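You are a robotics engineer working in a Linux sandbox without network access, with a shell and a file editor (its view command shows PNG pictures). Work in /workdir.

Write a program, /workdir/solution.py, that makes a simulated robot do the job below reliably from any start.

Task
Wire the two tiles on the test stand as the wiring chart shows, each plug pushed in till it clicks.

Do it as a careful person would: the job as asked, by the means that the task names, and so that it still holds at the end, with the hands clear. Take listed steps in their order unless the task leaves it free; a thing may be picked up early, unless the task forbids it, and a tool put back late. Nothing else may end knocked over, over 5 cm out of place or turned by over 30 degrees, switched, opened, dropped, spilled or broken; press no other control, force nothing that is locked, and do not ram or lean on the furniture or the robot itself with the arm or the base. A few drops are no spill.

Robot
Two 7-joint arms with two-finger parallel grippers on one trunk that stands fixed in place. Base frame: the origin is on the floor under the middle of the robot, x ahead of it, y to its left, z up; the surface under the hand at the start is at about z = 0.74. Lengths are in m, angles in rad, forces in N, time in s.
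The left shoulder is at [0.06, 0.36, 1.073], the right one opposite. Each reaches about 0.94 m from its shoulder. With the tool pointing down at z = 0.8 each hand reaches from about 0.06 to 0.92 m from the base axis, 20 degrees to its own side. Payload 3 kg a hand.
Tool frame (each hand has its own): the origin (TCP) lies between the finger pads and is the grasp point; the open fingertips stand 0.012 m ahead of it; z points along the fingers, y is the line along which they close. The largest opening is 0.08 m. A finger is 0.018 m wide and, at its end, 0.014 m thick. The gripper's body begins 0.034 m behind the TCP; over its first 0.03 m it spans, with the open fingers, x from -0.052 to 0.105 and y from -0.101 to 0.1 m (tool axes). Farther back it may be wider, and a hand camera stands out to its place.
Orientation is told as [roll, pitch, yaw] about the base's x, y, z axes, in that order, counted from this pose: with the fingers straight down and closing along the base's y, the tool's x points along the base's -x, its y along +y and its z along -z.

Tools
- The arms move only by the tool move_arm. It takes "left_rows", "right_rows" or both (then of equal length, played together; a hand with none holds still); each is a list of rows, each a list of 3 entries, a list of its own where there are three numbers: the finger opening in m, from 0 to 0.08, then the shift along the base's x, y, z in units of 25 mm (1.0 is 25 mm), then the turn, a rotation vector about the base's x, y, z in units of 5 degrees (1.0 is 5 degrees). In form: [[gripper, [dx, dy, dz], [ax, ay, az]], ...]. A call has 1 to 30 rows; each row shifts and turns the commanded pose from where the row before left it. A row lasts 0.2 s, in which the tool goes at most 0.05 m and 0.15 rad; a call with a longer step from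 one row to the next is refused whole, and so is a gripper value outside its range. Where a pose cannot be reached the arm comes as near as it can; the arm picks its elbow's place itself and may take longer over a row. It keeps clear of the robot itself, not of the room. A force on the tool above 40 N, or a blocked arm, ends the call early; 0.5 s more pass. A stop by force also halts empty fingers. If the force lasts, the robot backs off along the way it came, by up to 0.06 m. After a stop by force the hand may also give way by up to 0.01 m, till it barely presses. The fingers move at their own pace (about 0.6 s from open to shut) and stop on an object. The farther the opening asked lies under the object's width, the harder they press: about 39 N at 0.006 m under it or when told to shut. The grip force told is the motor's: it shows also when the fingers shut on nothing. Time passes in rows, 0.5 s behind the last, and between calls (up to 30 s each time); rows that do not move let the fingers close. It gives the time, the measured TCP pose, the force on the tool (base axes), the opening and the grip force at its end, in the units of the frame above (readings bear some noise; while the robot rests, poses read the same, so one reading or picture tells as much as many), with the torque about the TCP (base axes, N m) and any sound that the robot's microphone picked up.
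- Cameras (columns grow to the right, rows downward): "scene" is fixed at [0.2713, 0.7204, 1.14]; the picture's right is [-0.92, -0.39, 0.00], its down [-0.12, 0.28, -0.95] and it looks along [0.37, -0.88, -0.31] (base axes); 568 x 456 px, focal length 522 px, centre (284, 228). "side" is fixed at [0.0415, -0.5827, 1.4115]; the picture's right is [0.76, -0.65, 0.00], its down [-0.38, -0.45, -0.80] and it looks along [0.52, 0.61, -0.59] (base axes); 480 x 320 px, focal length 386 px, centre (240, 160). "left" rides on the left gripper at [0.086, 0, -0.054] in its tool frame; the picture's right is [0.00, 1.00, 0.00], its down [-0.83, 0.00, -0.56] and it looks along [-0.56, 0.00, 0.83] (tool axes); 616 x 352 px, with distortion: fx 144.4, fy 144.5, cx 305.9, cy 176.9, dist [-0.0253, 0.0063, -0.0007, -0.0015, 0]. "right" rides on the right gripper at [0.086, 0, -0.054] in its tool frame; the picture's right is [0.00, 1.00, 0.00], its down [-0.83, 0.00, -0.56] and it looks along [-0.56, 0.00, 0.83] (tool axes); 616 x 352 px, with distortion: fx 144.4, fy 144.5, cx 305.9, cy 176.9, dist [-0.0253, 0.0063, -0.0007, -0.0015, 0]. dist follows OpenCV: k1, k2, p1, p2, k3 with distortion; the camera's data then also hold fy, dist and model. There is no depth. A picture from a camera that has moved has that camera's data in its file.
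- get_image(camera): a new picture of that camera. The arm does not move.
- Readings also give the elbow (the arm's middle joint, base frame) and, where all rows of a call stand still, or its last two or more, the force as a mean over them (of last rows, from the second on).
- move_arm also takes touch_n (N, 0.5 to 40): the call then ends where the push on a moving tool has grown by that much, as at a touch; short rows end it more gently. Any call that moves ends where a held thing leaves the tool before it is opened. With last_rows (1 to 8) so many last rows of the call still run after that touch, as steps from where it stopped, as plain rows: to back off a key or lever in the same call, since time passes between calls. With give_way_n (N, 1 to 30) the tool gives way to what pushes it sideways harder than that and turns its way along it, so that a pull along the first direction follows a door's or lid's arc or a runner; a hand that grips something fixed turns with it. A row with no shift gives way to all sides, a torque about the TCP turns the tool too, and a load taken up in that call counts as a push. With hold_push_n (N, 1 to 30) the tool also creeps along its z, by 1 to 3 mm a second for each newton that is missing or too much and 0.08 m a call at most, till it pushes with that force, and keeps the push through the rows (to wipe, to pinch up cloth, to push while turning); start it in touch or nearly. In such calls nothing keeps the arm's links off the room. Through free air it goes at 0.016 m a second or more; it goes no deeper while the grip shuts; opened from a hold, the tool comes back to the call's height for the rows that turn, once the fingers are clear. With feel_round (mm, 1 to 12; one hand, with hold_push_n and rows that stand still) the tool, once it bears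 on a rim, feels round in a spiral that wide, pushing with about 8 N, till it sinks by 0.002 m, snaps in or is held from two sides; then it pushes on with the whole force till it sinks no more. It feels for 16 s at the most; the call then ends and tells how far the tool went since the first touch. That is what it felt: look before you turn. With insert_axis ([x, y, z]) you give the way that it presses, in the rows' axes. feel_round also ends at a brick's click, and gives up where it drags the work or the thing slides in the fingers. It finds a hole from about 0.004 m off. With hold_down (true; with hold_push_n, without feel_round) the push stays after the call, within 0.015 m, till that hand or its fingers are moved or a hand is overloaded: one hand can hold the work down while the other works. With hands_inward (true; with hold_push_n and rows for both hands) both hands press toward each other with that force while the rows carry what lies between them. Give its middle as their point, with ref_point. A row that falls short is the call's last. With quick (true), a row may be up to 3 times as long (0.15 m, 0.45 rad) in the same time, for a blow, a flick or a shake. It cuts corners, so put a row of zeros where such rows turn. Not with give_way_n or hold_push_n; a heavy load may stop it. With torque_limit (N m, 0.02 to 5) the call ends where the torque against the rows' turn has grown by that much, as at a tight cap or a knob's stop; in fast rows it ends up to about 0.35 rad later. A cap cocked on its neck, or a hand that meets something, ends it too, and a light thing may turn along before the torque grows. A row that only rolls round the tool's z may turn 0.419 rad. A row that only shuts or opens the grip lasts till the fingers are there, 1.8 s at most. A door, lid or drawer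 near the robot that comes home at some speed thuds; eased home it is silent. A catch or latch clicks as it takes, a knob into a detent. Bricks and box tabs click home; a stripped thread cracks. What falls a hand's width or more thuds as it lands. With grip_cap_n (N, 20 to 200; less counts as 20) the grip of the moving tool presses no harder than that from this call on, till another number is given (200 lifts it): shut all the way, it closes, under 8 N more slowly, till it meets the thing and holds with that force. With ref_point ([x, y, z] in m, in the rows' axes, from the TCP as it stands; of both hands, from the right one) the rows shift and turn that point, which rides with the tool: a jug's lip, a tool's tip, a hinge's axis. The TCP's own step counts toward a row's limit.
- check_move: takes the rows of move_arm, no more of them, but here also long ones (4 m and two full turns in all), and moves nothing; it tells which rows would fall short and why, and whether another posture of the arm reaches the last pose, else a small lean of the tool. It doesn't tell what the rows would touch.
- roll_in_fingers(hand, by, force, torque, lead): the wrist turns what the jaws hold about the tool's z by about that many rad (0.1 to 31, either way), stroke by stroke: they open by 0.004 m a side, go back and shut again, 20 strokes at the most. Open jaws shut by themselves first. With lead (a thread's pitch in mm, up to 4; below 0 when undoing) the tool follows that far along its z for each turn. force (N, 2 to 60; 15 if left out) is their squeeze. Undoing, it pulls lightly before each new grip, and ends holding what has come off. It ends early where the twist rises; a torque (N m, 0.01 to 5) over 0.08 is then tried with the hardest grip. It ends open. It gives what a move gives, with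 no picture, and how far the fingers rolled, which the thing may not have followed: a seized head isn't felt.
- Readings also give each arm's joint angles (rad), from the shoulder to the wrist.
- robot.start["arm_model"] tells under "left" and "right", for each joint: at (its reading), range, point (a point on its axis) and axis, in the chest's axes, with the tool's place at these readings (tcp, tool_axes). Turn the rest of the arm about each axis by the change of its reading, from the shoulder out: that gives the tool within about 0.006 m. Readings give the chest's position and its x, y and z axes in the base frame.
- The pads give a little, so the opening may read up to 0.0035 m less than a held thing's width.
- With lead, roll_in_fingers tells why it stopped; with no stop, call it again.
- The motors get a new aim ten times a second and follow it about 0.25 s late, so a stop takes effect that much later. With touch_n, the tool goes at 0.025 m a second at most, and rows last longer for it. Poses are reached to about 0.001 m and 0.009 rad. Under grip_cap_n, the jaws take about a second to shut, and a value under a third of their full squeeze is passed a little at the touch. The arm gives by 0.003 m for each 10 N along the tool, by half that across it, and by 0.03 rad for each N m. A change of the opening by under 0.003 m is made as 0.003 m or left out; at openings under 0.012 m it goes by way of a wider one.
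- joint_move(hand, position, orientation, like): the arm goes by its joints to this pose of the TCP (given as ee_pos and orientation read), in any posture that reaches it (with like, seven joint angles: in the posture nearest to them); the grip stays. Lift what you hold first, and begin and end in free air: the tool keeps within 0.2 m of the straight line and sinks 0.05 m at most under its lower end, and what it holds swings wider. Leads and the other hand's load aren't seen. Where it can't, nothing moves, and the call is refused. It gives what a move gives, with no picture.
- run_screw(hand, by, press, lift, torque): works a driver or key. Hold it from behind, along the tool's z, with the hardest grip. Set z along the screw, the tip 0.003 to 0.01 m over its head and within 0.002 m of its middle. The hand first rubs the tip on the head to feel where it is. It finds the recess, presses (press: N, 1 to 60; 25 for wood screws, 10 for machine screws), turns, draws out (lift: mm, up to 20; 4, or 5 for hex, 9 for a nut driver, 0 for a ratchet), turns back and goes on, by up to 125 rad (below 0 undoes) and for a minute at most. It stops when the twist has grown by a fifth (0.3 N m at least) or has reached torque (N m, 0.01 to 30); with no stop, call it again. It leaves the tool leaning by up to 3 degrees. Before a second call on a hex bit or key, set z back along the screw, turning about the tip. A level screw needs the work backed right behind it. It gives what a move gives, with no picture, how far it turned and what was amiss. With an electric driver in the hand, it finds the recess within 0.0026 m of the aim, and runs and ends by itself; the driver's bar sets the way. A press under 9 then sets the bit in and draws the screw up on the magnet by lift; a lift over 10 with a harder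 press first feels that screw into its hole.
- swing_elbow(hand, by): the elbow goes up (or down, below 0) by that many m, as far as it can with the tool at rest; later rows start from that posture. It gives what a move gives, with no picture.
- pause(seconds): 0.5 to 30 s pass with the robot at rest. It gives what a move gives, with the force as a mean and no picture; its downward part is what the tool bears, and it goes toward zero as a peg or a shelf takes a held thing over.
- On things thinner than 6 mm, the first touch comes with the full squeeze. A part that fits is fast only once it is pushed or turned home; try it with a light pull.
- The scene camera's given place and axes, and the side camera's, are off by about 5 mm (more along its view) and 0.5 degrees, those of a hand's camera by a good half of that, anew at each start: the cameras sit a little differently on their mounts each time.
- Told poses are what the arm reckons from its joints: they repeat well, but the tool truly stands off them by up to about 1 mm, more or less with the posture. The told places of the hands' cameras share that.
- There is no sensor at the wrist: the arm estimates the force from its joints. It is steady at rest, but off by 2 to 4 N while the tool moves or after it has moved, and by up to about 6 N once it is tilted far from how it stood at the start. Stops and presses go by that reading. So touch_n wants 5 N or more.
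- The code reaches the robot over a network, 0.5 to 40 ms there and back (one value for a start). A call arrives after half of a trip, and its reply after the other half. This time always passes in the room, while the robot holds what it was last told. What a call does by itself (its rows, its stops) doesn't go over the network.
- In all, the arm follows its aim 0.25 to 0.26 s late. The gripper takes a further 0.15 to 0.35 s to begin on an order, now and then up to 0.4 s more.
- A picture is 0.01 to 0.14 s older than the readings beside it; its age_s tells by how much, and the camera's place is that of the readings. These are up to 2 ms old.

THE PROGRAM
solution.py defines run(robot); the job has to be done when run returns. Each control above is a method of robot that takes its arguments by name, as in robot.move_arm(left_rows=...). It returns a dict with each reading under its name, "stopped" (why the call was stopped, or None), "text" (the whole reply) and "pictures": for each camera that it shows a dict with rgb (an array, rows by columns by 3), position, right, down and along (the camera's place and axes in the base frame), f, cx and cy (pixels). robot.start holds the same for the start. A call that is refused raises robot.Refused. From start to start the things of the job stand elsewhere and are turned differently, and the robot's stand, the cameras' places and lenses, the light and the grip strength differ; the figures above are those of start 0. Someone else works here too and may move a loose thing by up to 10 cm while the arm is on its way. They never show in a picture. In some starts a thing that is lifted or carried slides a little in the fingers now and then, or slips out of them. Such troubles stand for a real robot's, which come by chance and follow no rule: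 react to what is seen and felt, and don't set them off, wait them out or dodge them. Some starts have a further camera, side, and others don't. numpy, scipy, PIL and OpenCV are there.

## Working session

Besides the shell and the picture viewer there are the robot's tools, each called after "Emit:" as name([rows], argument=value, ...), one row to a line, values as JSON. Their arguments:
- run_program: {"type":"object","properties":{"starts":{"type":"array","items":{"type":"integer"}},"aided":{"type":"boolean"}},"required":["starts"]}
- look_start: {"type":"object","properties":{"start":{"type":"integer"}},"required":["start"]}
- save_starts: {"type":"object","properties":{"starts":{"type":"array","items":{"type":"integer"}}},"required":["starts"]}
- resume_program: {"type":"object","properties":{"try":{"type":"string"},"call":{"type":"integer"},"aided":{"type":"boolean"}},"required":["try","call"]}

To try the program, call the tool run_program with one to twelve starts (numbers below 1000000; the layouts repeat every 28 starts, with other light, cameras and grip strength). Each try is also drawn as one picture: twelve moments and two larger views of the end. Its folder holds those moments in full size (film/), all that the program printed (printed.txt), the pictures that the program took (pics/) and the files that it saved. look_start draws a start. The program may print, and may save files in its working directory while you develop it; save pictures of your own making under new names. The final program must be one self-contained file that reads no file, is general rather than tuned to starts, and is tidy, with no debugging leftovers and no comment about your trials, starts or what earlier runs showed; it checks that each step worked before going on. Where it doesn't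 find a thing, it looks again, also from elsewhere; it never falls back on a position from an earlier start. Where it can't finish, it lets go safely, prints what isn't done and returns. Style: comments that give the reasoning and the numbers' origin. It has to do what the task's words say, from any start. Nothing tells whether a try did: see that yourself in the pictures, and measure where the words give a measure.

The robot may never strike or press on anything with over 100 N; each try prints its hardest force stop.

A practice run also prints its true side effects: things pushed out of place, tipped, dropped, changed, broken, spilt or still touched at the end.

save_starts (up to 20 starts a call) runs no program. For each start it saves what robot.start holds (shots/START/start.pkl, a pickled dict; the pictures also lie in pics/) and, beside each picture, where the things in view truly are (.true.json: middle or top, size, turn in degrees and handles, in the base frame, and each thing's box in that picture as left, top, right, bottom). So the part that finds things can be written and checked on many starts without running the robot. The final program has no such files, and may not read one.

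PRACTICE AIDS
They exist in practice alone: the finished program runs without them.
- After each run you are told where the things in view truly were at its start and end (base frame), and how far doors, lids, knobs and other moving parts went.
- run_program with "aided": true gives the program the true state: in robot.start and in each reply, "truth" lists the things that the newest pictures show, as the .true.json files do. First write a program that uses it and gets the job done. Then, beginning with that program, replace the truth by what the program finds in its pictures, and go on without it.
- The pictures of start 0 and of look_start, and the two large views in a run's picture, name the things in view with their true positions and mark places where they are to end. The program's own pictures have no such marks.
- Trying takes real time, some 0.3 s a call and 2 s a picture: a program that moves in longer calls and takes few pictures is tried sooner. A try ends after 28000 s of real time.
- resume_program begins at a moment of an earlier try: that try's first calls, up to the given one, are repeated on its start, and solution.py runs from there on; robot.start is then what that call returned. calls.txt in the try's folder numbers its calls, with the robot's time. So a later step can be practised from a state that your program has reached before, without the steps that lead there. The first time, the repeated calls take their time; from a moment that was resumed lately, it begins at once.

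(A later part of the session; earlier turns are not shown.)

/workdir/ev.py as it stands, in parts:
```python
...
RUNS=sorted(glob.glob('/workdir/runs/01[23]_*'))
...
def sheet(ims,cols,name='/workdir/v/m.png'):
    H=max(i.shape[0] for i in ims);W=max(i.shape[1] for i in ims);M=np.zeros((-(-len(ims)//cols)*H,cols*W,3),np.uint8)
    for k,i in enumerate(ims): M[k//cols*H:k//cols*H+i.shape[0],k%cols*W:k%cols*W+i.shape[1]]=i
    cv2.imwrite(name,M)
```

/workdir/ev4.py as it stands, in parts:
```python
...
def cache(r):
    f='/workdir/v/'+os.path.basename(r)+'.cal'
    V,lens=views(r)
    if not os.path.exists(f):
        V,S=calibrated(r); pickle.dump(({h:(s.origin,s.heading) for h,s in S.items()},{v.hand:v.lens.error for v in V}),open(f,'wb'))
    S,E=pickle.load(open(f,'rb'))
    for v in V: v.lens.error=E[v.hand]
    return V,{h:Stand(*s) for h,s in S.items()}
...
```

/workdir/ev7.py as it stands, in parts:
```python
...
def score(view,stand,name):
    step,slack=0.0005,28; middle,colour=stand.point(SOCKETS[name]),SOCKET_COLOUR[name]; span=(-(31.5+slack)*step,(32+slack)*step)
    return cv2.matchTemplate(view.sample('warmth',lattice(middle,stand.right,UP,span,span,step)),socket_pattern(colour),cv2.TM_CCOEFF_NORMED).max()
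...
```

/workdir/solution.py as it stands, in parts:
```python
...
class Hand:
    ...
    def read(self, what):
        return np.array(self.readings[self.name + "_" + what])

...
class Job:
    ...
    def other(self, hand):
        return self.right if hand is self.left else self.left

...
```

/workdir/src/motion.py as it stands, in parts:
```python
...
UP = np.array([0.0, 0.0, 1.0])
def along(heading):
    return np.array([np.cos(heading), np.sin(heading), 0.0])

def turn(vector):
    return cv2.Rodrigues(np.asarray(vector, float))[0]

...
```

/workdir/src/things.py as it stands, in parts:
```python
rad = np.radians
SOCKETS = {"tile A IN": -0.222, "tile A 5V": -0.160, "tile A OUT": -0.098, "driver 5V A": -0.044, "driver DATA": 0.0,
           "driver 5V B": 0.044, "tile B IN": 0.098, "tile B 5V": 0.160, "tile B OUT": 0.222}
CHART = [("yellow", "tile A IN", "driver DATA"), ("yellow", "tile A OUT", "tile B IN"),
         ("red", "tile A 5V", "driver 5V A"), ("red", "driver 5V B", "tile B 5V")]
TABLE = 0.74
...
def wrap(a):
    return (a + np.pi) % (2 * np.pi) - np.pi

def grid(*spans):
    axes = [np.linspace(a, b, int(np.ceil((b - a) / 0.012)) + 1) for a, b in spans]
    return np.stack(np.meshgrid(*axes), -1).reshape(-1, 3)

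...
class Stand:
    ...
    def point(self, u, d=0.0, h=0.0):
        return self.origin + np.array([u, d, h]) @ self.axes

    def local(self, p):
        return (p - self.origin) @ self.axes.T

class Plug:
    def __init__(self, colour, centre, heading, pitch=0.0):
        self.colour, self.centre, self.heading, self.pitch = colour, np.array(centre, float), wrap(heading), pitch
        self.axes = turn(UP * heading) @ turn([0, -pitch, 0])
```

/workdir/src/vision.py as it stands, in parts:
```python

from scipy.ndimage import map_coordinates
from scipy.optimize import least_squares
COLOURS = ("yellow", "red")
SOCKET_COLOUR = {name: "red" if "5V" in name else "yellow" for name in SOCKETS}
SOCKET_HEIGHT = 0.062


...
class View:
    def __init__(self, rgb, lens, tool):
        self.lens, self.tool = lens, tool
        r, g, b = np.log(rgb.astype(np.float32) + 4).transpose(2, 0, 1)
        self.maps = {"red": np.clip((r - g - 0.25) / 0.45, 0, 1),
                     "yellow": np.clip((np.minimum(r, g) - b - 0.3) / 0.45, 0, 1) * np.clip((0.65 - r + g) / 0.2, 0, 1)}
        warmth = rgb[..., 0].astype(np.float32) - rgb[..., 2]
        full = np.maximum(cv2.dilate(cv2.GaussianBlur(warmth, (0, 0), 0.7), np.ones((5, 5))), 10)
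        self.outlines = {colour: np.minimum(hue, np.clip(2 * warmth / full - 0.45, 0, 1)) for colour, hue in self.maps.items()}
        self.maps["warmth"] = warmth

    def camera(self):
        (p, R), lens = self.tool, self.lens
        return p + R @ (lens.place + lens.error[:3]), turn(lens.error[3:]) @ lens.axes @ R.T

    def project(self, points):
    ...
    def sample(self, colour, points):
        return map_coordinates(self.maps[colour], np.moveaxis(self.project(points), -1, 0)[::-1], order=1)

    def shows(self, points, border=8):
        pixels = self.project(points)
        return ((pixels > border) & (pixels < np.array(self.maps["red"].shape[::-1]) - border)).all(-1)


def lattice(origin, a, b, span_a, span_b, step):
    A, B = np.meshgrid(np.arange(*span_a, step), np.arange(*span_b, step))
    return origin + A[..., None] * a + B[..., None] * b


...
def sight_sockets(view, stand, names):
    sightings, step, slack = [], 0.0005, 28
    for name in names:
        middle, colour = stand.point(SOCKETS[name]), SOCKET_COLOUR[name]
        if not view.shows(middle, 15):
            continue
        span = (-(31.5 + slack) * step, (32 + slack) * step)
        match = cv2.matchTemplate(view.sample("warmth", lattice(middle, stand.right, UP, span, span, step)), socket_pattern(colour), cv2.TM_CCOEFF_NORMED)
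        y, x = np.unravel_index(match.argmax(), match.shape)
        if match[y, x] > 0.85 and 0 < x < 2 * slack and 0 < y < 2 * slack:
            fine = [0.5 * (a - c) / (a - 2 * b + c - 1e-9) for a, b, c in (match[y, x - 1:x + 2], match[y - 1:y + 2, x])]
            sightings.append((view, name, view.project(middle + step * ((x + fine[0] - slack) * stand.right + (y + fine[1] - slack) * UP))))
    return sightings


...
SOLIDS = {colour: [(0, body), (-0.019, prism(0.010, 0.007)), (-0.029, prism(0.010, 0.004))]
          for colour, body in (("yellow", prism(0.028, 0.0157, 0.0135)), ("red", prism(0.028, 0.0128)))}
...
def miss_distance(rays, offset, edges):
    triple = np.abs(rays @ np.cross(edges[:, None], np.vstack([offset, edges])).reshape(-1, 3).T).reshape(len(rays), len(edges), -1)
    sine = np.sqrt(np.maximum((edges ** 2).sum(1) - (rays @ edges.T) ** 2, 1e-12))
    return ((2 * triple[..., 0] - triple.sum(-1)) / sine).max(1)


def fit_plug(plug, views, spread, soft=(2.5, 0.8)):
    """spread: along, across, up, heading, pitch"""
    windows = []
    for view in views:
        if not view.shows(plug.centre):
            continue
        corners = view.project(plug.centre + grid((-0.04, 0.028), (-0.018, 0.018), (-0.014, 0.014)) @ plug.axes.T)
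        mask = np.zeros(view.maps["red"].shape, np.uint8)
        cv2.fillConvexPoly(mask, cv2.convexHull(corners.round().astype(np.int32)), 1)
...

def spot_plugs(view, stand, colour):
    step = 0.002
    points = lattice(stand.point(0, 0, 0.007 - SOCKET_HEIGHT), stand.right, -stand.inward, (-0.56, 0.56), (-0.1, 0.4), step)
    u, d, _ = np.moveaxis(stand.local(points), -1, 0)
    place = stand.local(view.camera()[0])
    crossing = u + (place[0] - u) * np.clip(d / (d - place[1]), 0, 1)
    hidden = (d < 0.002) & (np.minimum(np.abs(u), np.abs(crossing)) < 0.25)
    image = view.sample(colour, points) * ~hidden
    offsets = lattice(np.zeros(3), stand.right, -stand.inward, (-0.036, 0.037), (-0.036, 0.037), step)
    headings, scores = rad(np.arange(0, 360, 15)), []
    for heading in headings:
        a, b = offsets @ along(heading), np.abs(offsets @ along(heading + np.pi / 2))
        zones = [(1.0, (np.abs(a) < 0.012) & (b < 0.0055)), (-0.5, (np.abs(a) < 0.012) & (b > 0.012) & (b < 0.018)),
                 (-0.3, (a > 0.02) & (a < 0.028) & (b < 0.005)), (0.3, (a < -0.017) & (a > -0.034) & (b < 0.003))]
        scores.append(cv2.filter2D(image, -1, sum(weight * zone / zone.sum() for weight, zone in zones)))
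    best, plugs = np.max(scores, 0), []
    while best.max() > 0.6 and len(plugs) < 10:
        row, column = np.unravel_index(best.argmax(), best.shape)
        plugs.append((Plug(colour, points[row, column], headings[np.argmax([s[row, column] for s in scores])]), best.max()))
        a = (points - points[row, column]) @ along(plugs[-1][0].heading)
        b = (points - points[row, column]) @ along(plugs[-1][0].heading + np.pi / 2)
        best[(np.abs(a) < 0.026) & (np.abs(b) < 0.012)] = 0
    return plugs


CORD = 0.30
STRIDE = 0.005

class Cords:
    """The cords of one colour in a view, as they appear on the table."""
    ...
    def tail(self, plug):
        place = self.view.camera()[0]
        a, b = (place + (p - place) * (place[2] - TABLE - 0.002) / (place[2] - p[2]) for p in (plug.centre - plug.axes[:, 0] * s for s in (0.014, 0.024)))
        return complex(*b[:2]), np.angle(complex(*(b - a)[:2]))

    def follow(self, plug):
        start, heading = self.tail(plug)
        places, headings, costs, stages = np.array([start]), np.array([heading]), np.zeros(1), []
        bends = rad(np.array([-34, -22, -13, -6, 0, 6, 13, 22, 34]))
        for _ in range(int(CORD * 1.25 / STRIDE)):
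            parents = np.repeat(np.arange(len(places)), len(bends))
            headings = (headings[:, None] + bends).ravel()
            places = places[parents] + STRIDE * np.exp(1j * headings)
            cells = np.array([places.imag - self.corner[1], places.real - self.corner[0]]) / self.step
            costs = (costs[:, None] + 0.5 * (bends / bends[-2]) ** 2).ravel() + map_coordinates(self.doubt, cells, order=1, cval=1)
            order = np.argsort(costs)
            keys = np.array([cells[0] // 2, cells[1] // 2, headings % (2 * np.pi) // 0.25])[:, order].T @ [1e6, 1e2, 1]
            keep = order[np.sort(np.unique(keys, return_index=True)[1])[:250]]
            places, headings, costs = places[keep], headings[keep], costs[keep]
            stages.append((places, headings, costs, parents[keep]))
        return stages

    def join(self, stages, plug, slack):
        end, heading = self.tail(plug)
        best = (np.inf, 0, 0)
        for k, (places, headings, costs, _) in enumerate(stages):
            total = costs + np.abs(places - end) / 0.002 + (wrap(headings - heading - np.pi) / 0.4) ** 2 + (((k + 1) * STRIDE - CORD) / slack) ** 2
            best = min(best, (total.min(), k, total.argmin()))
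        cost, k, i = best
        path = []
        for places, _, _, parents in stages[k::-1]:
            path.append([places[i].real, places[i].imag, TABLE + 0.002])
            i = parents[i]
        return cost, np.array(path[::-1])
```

```bash
cd /workdir && python3 - <<'EOF'
s=open('src/vision.py').read()
s=s.replace("match[y, x] > 0.85","match[y, x] > 0.84")
a=s.index("def spot_plugs"); b=s.index("CORD = 0.30")
s=s[:a]+'''def find_plugs(view, stand, colour, seated):
    step, eye = 0.002, stand.local(view.camera()[0])
    points = lattice(stand.point(eye[0], 0, LYING - SOCKET_HEIGHT), stand.right, -stand.inward, (-0.36, 0.36), (-0.1, 0.36), step)
    u, d, h = np.moveaxis(stand.local(points), -1, 0)
    crossing = u + (eye[0] - u) * np.clip(d / (d - eye[1]), 0, 1)
    hidden = (d < 0.002) & (np.minimum(np.abs(u), np.abs(crossing)) < 0.25)
    high_u, high_d = (x + (e - x) * h / (h - eye[2]) for x, e in ((u, eye[0]), (d, eye[1])))
    for socket in seated:
        hidden |= (np.abs(high_u - SOCKETS[socket]) < 0.02) & (high_d > -0.015) & (high_d < 0.042)
    image = view.sample(colour, points) * ~hidden
    offsets = lattice(np.zeros(3), stand.right, -stand.inward, (-0.036, 0.037), (-0.036, 0.037), step)
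    headings, scores = rad(np.arange(0, 360, 15)), []
    for heading in headings:
        a, b = offsets @ along(heading), np.abs(offsets @ along(heading + np.pi / 2))
        zones = [(1.0, (np.abs(a) < 0.012) & (b < 0.0055)), (-0.5, (np.abs(a) < 0.012) & (b > 0.012) & (b < 0.018)),
                 (-0.3, (a > 0.02) & (a < 0.028) & (b < 0.005)), (0.3, (a < -0.017) & (a > -0.034) & (b < 0.003))]
        scores.append(cv2.filter2D(image, -1, sum(weight * zone / zone.sum() for weight, zone in zones)))
    best, plugs = np.max(scores, 0) * view.shows(points, 12), []
    for _ in range(8):
        cell = np.unravel_index(best.argmax(), best.shape)
        if best[cell] < 0.65:
            break
        heading = headings[np.argmax([score[cell] for score in scores])]
        both = [fit_plug(Plug(colour, points[cell], heading + flip), view, (0.006, 0.006, 0, 0.4, 0)) for flip in (0, np.pi)]
        plugs += [plug for plug in both if plug.likeness > max(0.5, max(p.likeness for p in both) - 0.12)]
        a, b = np.moveaxis(np.abs((points - points[cell]) @ turn(UP * heading)), -1, 0)[:2]
        best[(a < 0.03) & (b < 0.013)] = 0
    return plugs


'''+s[b:]
a=s.index("def fit_plug"); b=s.index("def find_plugs")
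s=s[:a]+'''def fit_plug(plug, view, spread, soft=(2.5, 0.8)):
    """spread: along, across, up, heading, pitch"""
    corners = view.project(plug.centre + grid((-0.04, 0.028), (-0.018, 0.018), (-0.014, 0.014)) @ plug.axes.T)
    window = np.zeros(view.maps["red"].shape, np.uint8)
    cv2.fillConvexPoly(window, cv2.convexHull(corners.round().astype(np.int32)), 1)
    rows, columns = np.nonzero(window)
    if not view.shows(plug.centre):
        return Plug(plug.colour, plug.centre, plug.heading)
    place, axes = view.camera()
    rays, seen = view.rays(np.c_[columns, rows].astype(float)), view.outlines[plug.colour][rows, columns]
    pixel = (plug.centre - place) @ axes[2] / view.lens.focal[0]
    level, scale = turn(UP * plug.heading), np.diag(spread)[np.array(spread) > 0]

    def moved(y):
        x = y @ scale
        return Plug(plug.colour, plug.centre + level @ x[:3], plug.heading + x[3], plug.pitch + x[4])

    def outside(guess, solids):
        return np.min([miss_distance(rays, guess.centre + guess.axes[:, 0] * at - place, edges @ guess.axes.T) for at, edges in solids], 0) / pixel

    def misses(y, width):
        miss = 0.5 - 0.5 * np.tanh(outside(moved(y), SOLIDS[plug.colour]) / width) - seen
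        return np.r_[miss / np.sqrt(1 + (miss / 0.7) ** 2), 0.5 * y]

    y = np.zeros(len(scale))
    for width in soft:
        y = least_squares(misses, y, args=(width,), ftol=1e-3, max_nfev=15).x
    found = moved(y)
    explained = (seen ** 2 / (1 + (seen / 0.7) ** 2)).sum() - (misses(y, width) ** 2).sum()
    found.likeness = explained / (0.36 * max((outside(found, SOLIDS[plug.colour]) < 0).sum(), 1)) / 0.85
    return found


'''+s[b:]
s=s.replace("CORD = 0.30\n","CORD = 0.305\n")
s=s.replace('''    def join(self, stages, plug, slack):
        end, heading = self.tail(plug)
''','''    def join(self, stages, plug):
        end, heading = self.tail(plug)
        length, slack = (0.35, 0.03) if plug.socket else (CORD, 0.015)
''').replace("(((k + 1) * STRIDE - CORD) / slack)","(((k + 1) * STRIDE - length) / slack)").replace("int(CORD * 1.25 / STRIDE)","int(0.42 / STRIDE)")
s+='''

class Lead:
    def __init__(self, ends, path, cost):
        self.ends, self.path, self.cost, self.margin = ends, path, cost, np.inf

    def apart_from(self, other):
        return all(np.linalg.norm(a.centre - b.centre) > 0.015 for a in self.ends for b in other.ends)

    def path_from(self, plug):
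        return self.path if plug is self.ends[0] else self.path[::-1]


UNSEEN = 45


def find_leads(view, stand, colour, seated, bystanders=()):
    links = [set(sockets) for c, sockets in CHART if c == colour and not set(sockets) <= seated]
    if not links:
        return []
    cords, loose = Cords(view, colour), find_plugs(view, stand, colour, seated)
    fixed = [Plug(colour, stand.point(SOCKETS[socket], 0.016), stand.heading, socket=socket) for link in links for socket in link & seated]
    leads = []
    for plug in loose:
        stages = cords.follow(plug)
        untouched = any(np.linalg.norm(plug.centre - other.centre) < 0.008 and abs(wrap(plug.heading - other.heading)) < 0.2 for other in bystanders)
        for end in loose + fixed:
            if np.linalg.norm(end.centre - plug.centre) > 0.015:
                cost, path = cords.join(stages, end)
                cost += 25 * sum(max(0, 0.9 - p.likeness) for p in (plug, end) if not p.socket) + 10 * (untouched and bool(end.socket))
                if cost < UNSEEN:
                    leads.append(Lead((plug, end), path, cost))
    choices = [[]] + [[lead] for lead in leads]
    if len(links) == 2:
        choices += [[a, b] for a, b in combinations(leads, 2) if a.apart_from(b)]
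    choices = [c for c in choices if sum(not lead.ends[1].socket for lead in c) <= len(links) - len(fixed)]

    def total(choice):
        return sum(lead.cost - UNSEEN for lead in choice)

    best = min(choices, key=total)
    for lead in best:
        rivals = [c for c in choices if not any(set(other.ends) == set(lead.ends) for other in c)]
        lead.margin = min(map(total, rivals)) - total(best)
    return best
'''
s=s.replace("from scipy.ndimage","from itertools import combinations\nfrom scipy.ndimage").replace("SOCKET_HEIGHT = 0.062","SOCKET_HEIGHT = 0.062\nLYING = 0.007")
open('src/vision.py','w').write(s)
s=open('src/things.py').read()
s=s.replace('''CHART = [("yellow", "tile A IN", "driver DATA"), ("yellow", "tile A OUT", "tile B IN"),
         ("red", "tile A 5V", "driver 5V A"), ("red", "driver 5V B", "tile B 5V")]''','''CHART = [("yellow", ("tile A IN", "driver DATA")), ("yellow", ("tile A OUT", "tile B IN")),
         ("red", ("tile A 5V", "driver 5V A")), ("red", ("driver 5V B", "tile B 5V"))]''')
s=s.replace("heading, pitch=0.0):","heading, pitch=0.0, socket=None):").replace("        self.axes = turn(UP * heading) @","        self.socket, self.likeness = socket, 0.0\n        self.axes = turn(UP * heading) @")
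open('src/things.py','w').write(s)
EOF
cat > ev2.py <<'EOF'
exec(open('/workdir/ev4.py').read().split("if __name__")[0])
R=[];LK=[]
for r in RUNS[int(sys.argv[1])::2]:
    V,S=cache(r)
    for v in V:
        if v.tag!='over' or v.tipped or v.stand is None: continue
        st=S[v.hand]
        if np.linalg.norm(st.origin-v.stand.origin)>0.005: continue
        seated={n for n,u in SOCKETS.items() if any(np.linalg.norm(p.centre-st.point(u,0.014))<0.012 for p in v.plugs)}
        eye=st.local(v.camera()[0])[0]
        for c in COLOURS:
            t0=time.time(); F=find_leads(v,st,c,seated); dt=time.time()-t0
            T=[l for l in v.leads if len(l)==2 and l[0].colour==c and min(p.centre[2] for p in l)<0.79]
            same=lambda a,b:np.linalg.norm(a.centre-b.centre)<0.015 and abs(wrap(a.heading-b.heading))<0.5
            used=[]
            for l in T:
                m=[f for f in F if all(any(same(e,p) for p in l) for e in f.ends)]; far=max(abs(st.local(p.centre)[0]-eye) for p in l); used+=m
                if m: R.append((far,m[0].cost,m[0].margin,m[0].ends[0].likeness,len(m[0].path)*5,bool(m[0].ends[1].socket),dt))
                if far<0.3 and (not m or m[0].cost>20 or m[0].margin<6): print('MISS' if not m else 'weak',r[-6:],v.i,c,[st.local(p.centre)*1e3 for p in l],round(far,2),m and np.round([m[0].cost,m[0].margin]))
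            for f in F:
                if f not in used: print('FALSE',r[-6:],v.i,c,[st.local(p.centre)*1e3 for p in f.ends],np.round([f.cost,f.margin,f.ends[0].likeness,f.ends[1].likeness],2).tolist())
R=np.array(R,float); np.set_printoptions(precision=2)
for s in(0,1):
  for q in(2,20,50,80,98): print(s,q,np.percentile(R[(R[:,0]<0.3)&(R[:,5]==s)],q,0))
EOF
export OMP_NUM_THREADS=1 OPENBLAS_NUM_THREADS=1; (python3 ev2.py 0 > v/a.txt 2>&1 & python3 ev2.py 1 > v/b.txt 2>&1; wait); cat v/a.txt v/b.txt | cut -c1-200
```

```text
weak start0 13 yellow [array([-181.2,  104.7,  -54.6]), array([-86.4,  89.4, -54.6])] 0.11 [5. 5.]
weak start0 13 yellow [array([ 14.7,  84.5, -54.6]), array([110.8,  79.2, -54.6])] 0.19 [5. 0.]
weak start0 13 red [array([-259.5,  232.7,  -54.6]), array([-179.8,  178.1,  -54.6])] 0.18 [15.  4.]
weak start0 19 yellow [array([ 14.7,  84.5, -54.6]), array([110.8,  79.2, -54.6])] 0.26 [5. 2.]
weak start0 19 red [array([-259.5,  232.7,  -54.6]), array([-179.8,  178.1,  -54.6])] 0.11 [22. 23.]
weak start0 25 yellow [array([ 13.9,  84.2, -54.8]), array([110. ,  78.8, -54.8])] 0.11 [4. 3.]
weak start0 25 red [array([-260.2,  232.8,  -54.8]), array([-180.5,  178. ,  -54.8])] 0.26 [9. 2.]
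weak start0 31 yellow [array([ 13.9,  84.2, -54.8]), array([97.5, 13.9,  0.2])] 0.04 [3. 4.]
weak start0 37 red [array([-259.5,  232.7,  -54.6]), array([-179.8,  178.1,  -54.6])] 0.08 [20. 25.]
weak start0 49 red [array([240.4,  72.9, -54.8]), array([324. ,  25.8, -54.8])] 0.14 [22.  7.]
weak start0 55 red [array([159.3,  14.9,   0.2]), array([319.6,  22.3, -54.8])] 0.08 [22.  2.]
weak start2 13 yellow [array([-116.4,   57.1,  -55.9]), array([-20.8,  66.8, -55.9])] 0.05 [2. 2.]
weak start2 13 red [array([-292.9,  121.4,  -55.9]), array([-205.9,   81.1,  -55.9])] 0.22 [9. 3.]
weak start2 19 yellow [array([-114.1,   56.3,  -55.9]), array([ 1.2, 13.6, -0.9])] 0.06 [3. 3.]
weak start2 19 red [array([-292.9,  121.4,  -55.9]), array([-205.9,   81.1,  -55.9])] 0.24 [8. 3.]
MISS start2 25 red [array([-292.9,  121.4,  -55.9]), array([-205.9,   81.1,  -55.9])] 0.3 []
weak start2 31 yellow [array([-117.7,   28.9,  -53.7]), array([ 49.3, 138.1, -55.9])] 0.1 [3. 2.]
weak start2 31 red [array([-292.9,  121.4,  -55.9]), array([-205.9,   81.1,  -55.9])] 0.27 [15.  3.]
weak start2 32 red [array([-292.9,  121.4,  -55.9]), array([-205.9,   81.1,  -55.9])] 0.11 [5. 4.]
weak start4 13 yellow [array([-119.3,   86.9,  -54.6]), array([-23.2,  77.5, -54.6])] 0.06 [5. 3.]
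weak start4 13 yellow [array([-24.5, 150.5, -54.6]), array([ 71.4, 156.1, -54.6])] 0.15 [4. 3.]
weak start4 13 red [array([-375.9,   -7.4,  -54.6]), array([-289.6,   34. ,  -54.6])] 0.3 [32. 13.]
weak start4 19 yellow [array([-113.9,   83.9,  -54.6]), array([ 0.8, 14.9,  0.4])] 0.06 [4. 3.]
weak start4 19 yellow [array([-24.5, 150.5, -54.6]), array([ 71.4, 156.1, -54.6])] 0.13 [4. 5.]
weak start4 25 yellow [array([-25.8, 149.2, -54.4]), array([ 70.2, 154.9, -54.4])] 0.07 [3. 4.]
weak start4 25 red [array([154.7, 126.4, -54.4]), array([247.3, 150.1, -54.4])] 0.25 [12.  4.]
weak start4 37 yellow [array([-95.2,  12.3,  -0.7]), array([ 85.1,  22.2, -54.6])] 0.27 [6. 1.]
weak start4 37 red [array([-375.9,   -7.4,  -54.6]), array([-289.6,   34. ,  -54.6])] 0.2 [41.  4.]
weak start6 13 yellow [array([ 38.1,  60.6, -54.6]), array([134.7,  64.9, -54.6])] 0.22 [3. 2.]
weak start6 13 yellow [array([ 95.6,  63.1, -54.6]), array([191.3,  55.4, -54.6])] 0.27 [5. 1.]
weak start6 13 red [array([-263.8,  148. ,  -54.6]), array([-178. ,  104. ,  -54.6])] 0.18 [10.  2.]
weak start6 19 yellow [array([ 1.3, 14.4,  0.4]), array([131.2,  62.1, -54.6])] 0.07 [2. 2.]
weak start6 19 yellow [array([ 95.6,  63.1, -54.6]), array([191.3,  55.4, -54.6])] 0.13 [3. 0.]
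weak start6 25 yellow [array([ 92.6,  62.3, -54.6]), array([191.3,  55.4, -54.6])] 0.19 [3. 1.]
weak start6 25 red [array([-263.8,  148. ,  -54.6]), array([-178. ,  104. ,  -54.6])] 0.26 [14.  1.]
weak start6 31 yellow [array([96.7, 13.7, -0.1]), array([188.3,  54.5, -55.1])] 0.05 [2. 3.]
weak start6 37 red [array([-263.8,  148. ,  -54.6]), array([-178. ,  104. ,  -54.6])] 0.08 [6. 5.]
weak start6 55 red [array([159.1,  14.7,  -0.1]), array([361.5,  73.7, -55.1])] 0.1 [7. 3.]
weak start8 13 yellow [array([-185.4,   55.6,  -55.7]), array([-89.5,  50.3, -55.7])] 0.11 [3. 1.]
weak start8 13 yellow [array([ 11.3,  60.7, -55.7]), array([ 97.3, 102.6, -55.7])] 0.17 [3. 1.]
weak start8 13 red [array([-312.2,  188.7,  -55.7]), array([-217. ,  197.4,  -55.7])] 0.24 [20. 25.]
weak start8 19 yellow [array([ 11.3,  60.7, -55.7]), array([ 97.3, 102.6, -55.7])] 0.25 [3. 0.]
weak start8 19 red [array([-312.2,  188.7,  -55.7]), array([-217. ,  197.4,  -55.7])] 0.16 [25. 20.]
weak start8 25 yellow [array([ 11. ,  61.5, -56.1]), array([ 97.2, 103.1, -56.1])] 0.09 [4. 1.]
weak start8 31 yellow [array([ 15.3,  59.5, -56.1]), array([97.1, 14.2, -1.1])] 0.04 [3. 0.]
weak start8 32 red [array([-312.2,  188.7,  -55.7]), array([-217. ,  197.4,  -55.7])] 0.13 [22. 23.]
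weak start8 38 red [array([-310.5,  178.7,  -55.7]), array([-159.4,   13.9,    0.3])] 0.08 [24. 21.]
weak start8 44 yellow [array([ 15.3,  59.5, -56.1]), array([97.1, 14.2, -1.1])] 0.17 [5. 3.]
weak start8 50 yellow [array([ 15.3,  59.5, -56.1]), array([97.1, 14.2, -1.1])] 0.19 [5. 4.]
weak start8 57 yellow [array([ 15.3,  59.5, -56.1]), array([97.1, 14.2, -1.1])] 0.09 [4. 2.]
0 2 [  0.06   2.57   0.14   0.61 305.     0.     0.46]
0 20 [  0.11   3.2    1.67   0.79 310.     0.     1.03]
0 50 [  0.18   5.18   3.7    0.87 310.     0.     1.27]
0 80 [  0.24  15.03  22.79   0.97 310.     0.     1.51]
0 98 [  0.27  32.91  36.88   1.03 315.     0.     2.1 ]
1 2 [  0.04   2.01   0.43   0.62 334.     1.     0.47]
1 20 [  0.05   3.06   2.2    0.85 345.     1.     0.83]
1 50 [  0.07   4.06   3.76   0.93 350.     1.     1.06]
1 80 [  0.18  10.9   34.1    1.   355.     1.     1.28]
1 98 [  0.27  22.94  42.02   1.08 374.     1.     1.89]
weak start1 13 yellow [array([ 37.5,  99.2, -53.4]), array([125.8, 136.6, -53.4])] 0.2 [3. 0.]
weak start1 13 red [array([-301.9,   33.7,  -53.4]), array([-222.5,   86.2,  -53.4])] 0.23 [34. 11.]
weak start1 19 red [array([-301.9,   33.7,  -53.4]), array([-222.5,   86.2,  -53.4])] 0.29 [29. 16.]
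weak start1 25 yellow [array([ 37.5,  99.9, -55.3]), array([125.9, 137. , -55.3])] 0.12 [3. 0.]
weak start1 31 yellow [array([ 40.2,  97.2, -55.3]), array([97.9, 14.1, -0.3])] 0.03 [3. 5.]
weak start1 31 red [array([236.8, 120.2, -55.3]), array([310.4, 181.8, -55.3])] 0.24 [8. 2.]
weak start1 37 red [array([-301.9,   33.7,  -53.4]), array([-222.5,   86.2,  -53.4])] 0.12 [36.  9.]
weak start1 43 red [array([-297.6,   31.2,  -53.4]), array([-159.7,   14. ,    1.6])] 0.07 [25. 20.]
weak start1 49 red [array([236.8, 120.2, -55.3]), array([310.4, 181.8, -55.3])] 0.13 [10.  3.]
weak start3 13 yellow [array([-199.8,   73.8,  -55.8]), array([-104. ,   62.9,  -55.8])] 0.12 [6. 3.]
weak start3 13 yellow [array([ -1. ,  70.9, -55.8]), array([ 95. ,  68. , -55.8])] 0.17 [4. 1.]
weak start3 13 red [array([ 48.8,  57.9, -55.8]), array([143.2,  74. , -55.8])] 0.22 [9. 3.]
weak start3 19 yellow [array([ -1. ,  70.9, -55.8]), array([ 95. ,  68. , -55.8])] 0.26 [4. 0.]
weak start3 25 yellow [array([ -1.3,  69.8, -55. ]), array([ 94.7,  66.6, -55. ])] 0.09 [4. 1.]
weak start3 25 red [array([-205.6,  145.4,  -55. ]), array([-89.1,  77.7, -52. ])] 0.21 [11.  2.]
weak start3 25 red [array([ 48.5,  56.6, -55. ]), array([142.9,  72.5, -55. ])] 0.14 [19.  3.]
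weak start3 31 yellow [array([ -2.3,  69.8, -55. ]), array([97.5, 12.5, -0. ])] 0.05 [4. 2.]
weak start3 31 red [array([-205.6,  145.4,  -55. ]), array([-89.1,  77.7, -53. ])] 0.25 [11.  2.]
weak start3 31 red [array([ 49.5,  56.6, -55. ]), array([142.9,  72.5, -55. ])] 0.09 [15.  3.]
weak start3 37 red [array([-207.5,  145. ,  -55.8]), array([-167.4,   47.2,  -50.8])] 0.02 [16.  5.]
weak start3 43 red [array([-159.1,   15. ,   -0.8]), array([-163.5,   44.1,  -50.8])] 0.0 [12.  5.]
weak start3 44 yellow [array([-56.9,  26. , -54. ]), array([97.5, 12.5, -0. ])] 0.24 [5. 1.]
weak start3 44 red [array([ 48.2,  43.6, -55. ]), array([143.9,  72.5, -55. ])] 0.14 [24.  4.]
weak start3 50 yellow [array([-56.9,  26. , -55. ]), array([97.5, 12.5, -0. ])] 0.16 [4. 3.]
MISS start3 50 red [array([-160.5,   14.3,   -0. ]), array([-163.9,   43.4,  -50. ])] 0.27 []
weak start3 50 red [array([ 50.2,  42.6, -55. ]), array([159.6,  14.1,  -0. ])] 0.06 [9. 4.]
FALSE start3 50 red [array([-232.7,  -14.5,  -55. ]), array([-160.,   16.,    0.])] [29.71, 15.29, 0.51, 0.0]
weak start3 51 yellow [array([-56.5,  26.9, -55.7]), array([97.9, 13.9, -0.8])] 0.2 [3. 1.]
weak start3 51 red [array([ 50.5,  43.9, -55.8]), array([160. ,  15.7,  -0.8])] 0.26 [7. 5.]
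weak start3 52 yellow [array([-56.9,  26. , -55. ]), array([97.5, 12.5, -0. ])] 0.16 [3. 2.]
MISS start3 52 red [array([-160.5,   14.3,   -0. ]), array([-163.9,   43.4,  -50. ])] 0.26 []
FALSE start3 52 red [array([-231.9,  -15.4,  -55. ]), array([-160.,   16.,    0.])] [28.48, 16.52, 0.56, 0.0]
MISS start5 13 red [array([-369.3,    9.1,  -54.4]), array([-273.1,   15.1,  -54.4])] 0.29 []
weak start5 19 yellow [array([-128.2,  111.6,  -55.2]), array([ 0.1, 12.9, -0.2])] 0.07 [2. 2.]
weak start5 19 yellow [array([ 11.5, 109.6, -55.2]), array([101.9,  78.7, -55.2])] 0.17 [3. 0.]
weak start5 25 yellow [array([ 11.5, 109.6, -55.2]), array([101.9,  78.7, -55.2])] 0.1 [3. 4.]
weak start5 25 red [array([190.1, 146.8, -55.2]), array([285.4, 161.7, -55.2])] 0.28 [5. 5.]
weak start5 29 yellow [array([ 11.5, 109.6, -55.2]), array([ 97.7,  70.7, -55.2])] 0.1 [3. 1.]
weak start5 29 red [array([190.1, 146.8, -55.2]), array([285.4, 161.7, -55.2])] 0.28 [6. 4.]
weak start5 35 yellow [array([ 11.5, 108.6, -55.2]), array([98.1, 12.8, -0.2])] 0.04 [3. 2.]
weak start5 35 red [array([190.1, 146.8, -55.2]), array([285.4, 161.7, -55.2])] 0.23 [6. 3.]
MISS start5 41 red [array([-369.3,    9.1,  -54.4]), array([-273.1,   15.1,  -54.4])] 0.19 []
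MISS start5 47 red [array([-43.1,  15.2,   0.6]), array([-264. ,   20.9,  -54.4])] 0.12 []
FALSE start5 47 red [array([-264.4,   21.5,  -55. ]), array([-44.,  16.,   0.])] [36.53, 8.47, 0.65, 0.0]
FALSE start5 48 red [array([-108.3,  -16.4,  -55. ]), array([-44.,  16.,   0.])] [39.6, 5.4, 0.53, 0.0]
weak start5 54 red [array([160.2,  14.4,  -0.2]), array([291.4, 159.6, -55.2])] 0.07 [12.  4.]
MISS start5 60 red [array([-43.1,  15.2,   0.6]), array([-264. ,   20.9,  -54.4])] 0.16 []
FALSE start5 60 red [array([-264.3,   21.2,  -55. ]), array([-44.,  16.,   0.])] [32.74, 12.26, 0.67, 0.0]
FALSE start5 61 red [array([-264.2,   21.6,  -55. ]), array([-44.,  16.,   0.])] [16.53, 28.47, 0.67, 0.0]
weak start7 13 red [array([-292.9,  164.4,  -56.4]), array([-200.3,  142.6,  -56.4])] 0.21 [11.  3.]
weak start7 19 yellow [array([-114.6,   71.6,  -53.3]), array([-2.5, 13. ,  1.7])] 0.06 [3. 1.]
weak start7 19 yellow [array([ 33.5,  98.8, -53.3]), array([128.3, 110.8, -53.3])] 0.19 [3. 0.]
weak start7 19 red [array([-294.9,  164.8,  -53.3]), array([-202.4,  142.8,  -53.3])] 0.24 [13.  3.]
weak start7 25 yellow [array([ 33.5,  98.8, -53.3]), array([128.3, 110.8, -53.3])] 0.13 [3. 2.]
weak start7 25 red [array([-294.9,  164.8,  -53.3]), array([-202.4,  142.8,  -53.3])] 0.29 [12.  4.]
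weak start7 31 yellow [array([ 33.6,  97.8, -53.3]), array([104.3,  33.2, -53.3])] 0.04 [3. 1.]
weak start7 31 red [array([242.7,  96.2, -53.3]), array([326.8, 141. , -53.3])] 0.26 [7. 3.]
weak start7 32 red [array([-292.9,  164.4,  -56.4]), array([-200.3,  142.6,  -56.4])] 0.11 [10.  4.]
weak start7 44 yellow [array([ 33.6,  97.8, -53.3]), array([104.3,  33.2, -53.3])] 0.15 [7. 1.]
weak start7 44 red [array([242.7,  96.2, -53.3]), array([326.8, 141. , -53.3])] 0.14 [8. 3.]
weak start7 50 yellow [array([ 33.6,  97.8, -53.3]), array([104.3,  33.2, -53.3])] 0.21 [9. 2.]
weak start7 50 red [array([157.5,  13.4,   1.7]), array([327.8, 139. , -53.3])] 0.09 [5. 5.]
weak start7 57 yellow [array([ 33.6,  97.8, -53.3]), array([104.3,  33.2, -53.3])] 0.06 [3. 1.]
weak start9 13 yellow [array([-159.8,   79.5,  -53.7]), array([-63.9,  72.2, -53.7])] 0.08 [3. 3.]
weak start9 13 red [array([-297.1,  100.5,  -53.7]), array([-215.9,  151.3,  -53.7])] 0.22 [22. 23.]
weak start9 19 red [array([-297.1,  100.5,  -53.7]), array([-215.9,  151.3,  -53.7])] 0.15 [29. 16.]
weak start9 25 yellow [array([ 29.6, 136.3, -55.6]), array([121.9, 110.7, -55.6])] 0.12 [3. 2.]
weak start9 35 red [array([187. , 146.1, -55.6]), array([279.1, 173.6, -55.6])] 0.21 [4. 4.]
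weak start9 59 red [array([160.5,  14.5,  -0.6]), array([285.2, 172.1, -55.6])] 0.06 [2. 6.]
0 2 [  0.04   2.62   0.23   0.57 305.     0.     0.84]
0 20 [  0.1    2.96   1.84   0.81 310.     0.     1.04]
0 50 [  0.17   4.71   3.63   0.91 310.     0.     1.35]
0 80 [  0.24  12.4   15.68   0.98 312.     0.     1.63]
0 98 [  0.29  33.29  35.94   1.05 315.     0.     1.86]
1 2 [  0.01   2.29   0.94   0.68 342.7    1.     0.44]
1 20 [  0.05   2.89   2.11   0.85 350.     1.     0.76]
1 50 [  0.07   4.02   5.35   0.97 350.     1.     0.95]
1 80 [  0.16  10.54  39.5    1.05 355.     1.     1.3 ]
1 98 [  0.27  20.43  42.41   1.09 385.     1.     1.53]
```

```bash
cd /workdir && cat > ev3.py <<'EOF'
exec(open('/workdir/ev4.py').read().split("if __name__")[0])
ims=[]
for s,i in((1,37),(5,41),(5,47),(8,38)):
    V,S=cache([r for r in RUNS if r.endswith(f'start{s}')][0]); v=V[i]; st=S[v.hand]
    P=lattice(st.point(0,0,0.004-SOCKET_HEIGHT),st.right,-st.inward,(-0.45,0.0),(-0.06,0.36),0.0014)
    m=v.project(P).astype(np.float32); im=cv2.remap(v.rgb[:,:,::-1],m[...,0],m[...,1],cv2.INTER_LINEAR)
    r,g,b=np.log(im[:,:,::-1].astype(np.float32)+4).transpose(2,0,1)
    g3=lambda x:np.dstack([(np.clip(x,0,1)*255).astype(np.uint8)]*3)
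    ims+=[im,g3(v.sample('red',P)),g3(np.clip((r-g+0.1)/0.35,0,1)*np.clip((0.65-g+b)/0.25,0,1))]
sheet(ims[0::3]+ims[1::3]+ims[2::3],4)
EOF
python3 ev3.py
```

```text
(no output)
```

View /workdir/v/m.png

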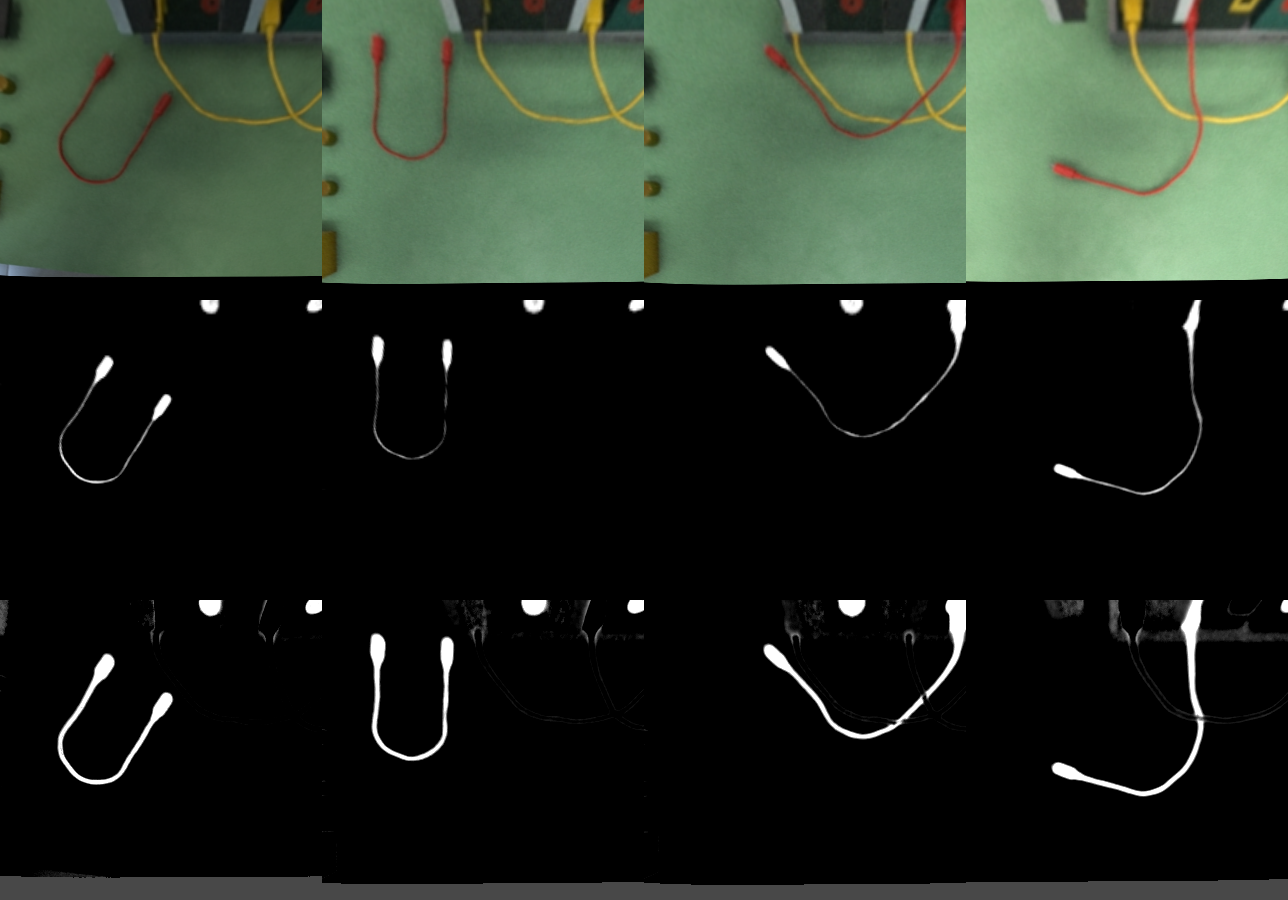

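```bash
cd /workdir && python3 - <<'EOF'
s=open('src/vision.py').read()
s=s.replace('np.clip((r - g - 0.25) / 0.45, 0, 1)','np.clip((r - g - 0.6 * np.maximum(g - b - 0.2, 0) - 0.05) / 0.3, 0, 1)')
s=s.replace('''        plugs += [plug for plug in both if plug.likeness > max(0.5, max(p.likeness for p in both) - 0.12)]
''','''        plugs += both
''')
s=s.replace('''        best[(a < 0.03) & (b < 0.013)] = 0
    return plugs
''','''        best[(a < 0.03) & (b < 0.013)] = 0

    def outdone(plug, other):
        same_way = abs(wrap(plug.heading - other.heading)) < np.pi / 2
        return plug.near(other) and other.likeness > plug.likeness + (0 if same_way else 0.2)

    return [plug for plug in plugs if plug.likeness > 0.55 and not any(outdone(plug, other) for other in plugs)]
''')
s=s.replace("all(np.linalg.norm(a.centre - b.centre) > 0.015 for a in self.ends for b in other.ends)","not any(a.near(b) for a in self.ends for b in other.ends)")
s=s.replace("if np.linalg.norm(end.centre - plug.centre) > 0.015:","if not end.near(plug):")
s=s.replace("best, plugs = np.max(scores, 0) * view.shows(points, 12), []","best, plugs = np.max(scores, 0) * view.shows(points, 12) * ~hidden, []")
open('src/vision.py','w').write(s)
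s=open('src/things.py').read().rstrip()+'''

    def near(self, other):
        return np.linalg.norm(self.centre - other.centre) < 0.013
'''
open('src/things.py','w').write(s)
s=open('ev2.py').read().replace("[st.local(p.centre)*1e3 for p in l]","[(st.local(p.centre)[:2]*1e3).astype(int).tolist() for p in l]").replace("[st.local(p.centre)*1e3 for p in f.ends]","[(st.local(p.centre)[:2]*1e3).astype(int).tolist() for p in f.ends]")
open('ev2.py','w').write(s)
EOF
export OMP_NUM_THREADS=1 OPENBLAS_NUM_THREADS=1; (python3 ev2.py 0 > v/a.txt 2>&1 & python3 ev2.py 1 > v/b.txt 2>&1; wait); cat v/a.txt v/b.txt | cut -c1-160 | head -70
```

```text
MISS start2 25 red [[-292, 121], [-205, 81]] 0.3 []
MISS start2 31 red [[-292, 121], [-205, 81]] 0.27 []
MISS start4 61 yellow [[-95, 11], [85, 22]] 0.18 []
weak start6 13 yellow [[38, 60], [134, 64]] 0.22 [3. 2.]
weak start6 13 yellow [[95, 63], [191, 55]] 0.27 [5. 2.]
weak start6 19 yellow [[1, 14], [131, 62]] 0.07 [2. 2.]
weak start6 19 yellow [[95, 63], [191, 55]] 0.13 [3. 2.]
MISS start6 25 red [[-263, 147], [-178, 103]] 0.26 []
0 2 [  0.06   2.41   2.19   0.81 305.     0.     0.89]
0 20 [  0.1    2.9   34.56   0.92 305.     0.     0.99]
0 50 [  0.17   3.54  39.82   0.98 310.     0.     1.17]
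0 80 [  0.24   5.    41.77   1.05 310.     0.     1.46]
0 98 [  0.28   7.29  42.36   1.09 315.     0.     1.64]
1 2 [  0.04   1.99   5.11   0.79 333.8    1.     0.71]
1 20 [  0.05   2.73  40.15   0.93 349.     1.     0.83]
1 50 [  0.07   3.18  41.69   1.   350.     1.     0.97]
1 80 [  0.18   4.    42.16   1.06 355.     1.     1.27]
1 98 [  0.27   5.67  42.52   1.1  374.3    1.     1.66]
weak start3 43 red [[-159, 15], [-163, 44]] 0.0 [4. 3.]
MISS start3 50 red [[-160, 14], [-163, 43]] 0.27 []
MISS start3 52 red [[-160, 14], [-163, 43]] 0.26 []
MISS start5 47 red [[-43, 15], [-263, 20]] 0.12 []
FALSE start5 47 red [[-264, 21], [-44, 16]] [2.51, 42.49, 1.03, 0.0]
MISS start5 60 red [[-43, 15], [-263, 20]] 0.16 []
FALSE start5 60 red [[-264, 21], [-44, 16]] [4.5, 40.5, 0.99, 0.0]
FALSE start5 61 red [[-264, 21], [-43, 15]] [8.69, 36.31, 0.92, 0.0]
0 2 [  0.04   2.57  16.04   0.67 305.     0.     0.85]
0 20 [  0.1    2.89  33.61   0.94 310.     0.     1.02]
0 50 [  0.17   3.25  38.39   1.   310.     0.     1.26]
0 80 [  0.24   3.93  41.75   1.04 315.     0.     1.54]
0 98 [  0.29   9.61  42.38   1.08 315.     0.     1.77]
1 2 [  0.01   2.24   5.88   0.85 342.7    1.     0.72]
1 20 [  0.05   2.73  40.01   0.95 350.     1.     0.85]
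1 50 [  0.07   3.02  41.79   1.04 350.     1.     0.98]
1 80 [  0.16   4.07  42.22   1.07 355.     1.     1.13]
1 98 [  0.27   5.26  42.57   1.11 385.     1.     1.48]
```

```bash
cd /workdir && cat > ev3.py <<'EOF'
exec(open('/workdir/ev4.py').read().split("if __name__")[0])
ims=[]
for s,i,c,seated in((6,13,'yellow',set()),(6,19,'yellow',{'driver DATA'}),(2,31,'red',{'driver DATA','tile A IN'})):
    V,S=cache([r for r in RUNS if r.endswith(f'start{s}')][0]); v=V[i]; st=S[v.hand]
    u0=-0.08 if s==6 else -0.4
    P=lattice(st.point(0,0,0.002-SOCKET_HEIGHT),st.right,-st.inward,(u0,u0+0.33),(-0.04,0.28),0.0007)
    m=v.project(P).astype(np.float32); im=cv2.remap(v.rgb[:,:,::-1],m[...,0],m[...,1],cv2.INTER_LINEAR); ims.append(im)
    C=Cords(v,c); L=find_plugs(v,st,c,seated); F=[Plug(c,st.point(SOCKETS[n],0.016),st.heading,socket=n) for n in seated if s==6]
    for a in L:
        sg=C.follow(a); print((st.local(a.centre)*1e3).astype(int),round(np.degrees(a.heading)),round(a.likeness,2),[(round(x[0]),len(x[1])*5) for x in (C.join(sg,b) for b in L+F)])
        for b in L+F:
            cost,path=C.join(sg,b)
            if cost<12: cv2.polylines(im,[((st.local(path)[:,:2]-[u0,-0.04])/0.0007).astype(np.int32)],False,tuple(np.random.randint(0,255,3).tolist()),1)
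sheet(ims,3)
EOF
python3 ev3.py
```

```text
[ 37  61 -55] -8 1.01 [(32, 310), (3, 315), (4, 310), (55, 375), (29, 360), (264, 280), (293, 280), (57, 330)]
[133  66 -55] -8 1.0 [(3, 310), (32, 310), (26, 250), (48, 320), (5, 295), (232, 285), (256, 280), (44, 280)]
[ 94  63 -55] 0 1.03 [(4, 310), (25, 250), (31, 260), (39, 370), (3, 310), (236, 285), (262, 285), (61, 280)]
[189  56 -55] 179 0.9 [(177, 255), (145, 245), (155, 255), (102, 210), (127, 250), (413, 265), (424, 210), (140, 205)]
[190  58 -55] 0 0.82 [(30, 320), (4, 295), (3, 305), (58, 330), (30, 315), (219, 300), (258, 300), (37, 360)]
[-398  275  -55] 35 1.05 [(205, 275), (233, 275), (225, 275), (272, 275), (261, 275), (183, 225), (174, 240), (238, 275)]
[-398  277  -55] -126 1.01 [(362, 315), (410, 315), (393, 295), (474, 280), (441, 295), (167, 250), (160, 270), (426, 280)]
[ 94  64 -55] -180 0.85 [(174, 260), (142, 245), (152, 255), (95, 215), (125, 255), (410, 270), (418, 220), (132, 215)]
[ 95  63 -55] 0 1.06 [(49, 315), (38, 310), (4, 310), (45, 360), (55, 285), (3, 355)]
[130  63 -55] -24 1.08 [(50, 310), (38, 310), (4, 320), (51, 335), (54, 290), (2, 355)]
[190  55 -55] 0 1.01 [(3, 310), (4, 320), (38, 335), (56, 375), (13, 260), (61, 360)]
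[191  57 -55] 178 0.81 [(146, 320), (140, 320), (115, 310), (76, 335), (172, 320), (182, 320)]
[102 121 -55] -16 0.58 [(50, 285), (40, 285), (14, 260), (32, 305), (68, 275), (7, 290)]
[-292  121  -55] 31 0.94 [(51, 310), (251, 290)]
[295 -17 -55] 5 1.01 [(345, 285), (49, 305)]
```

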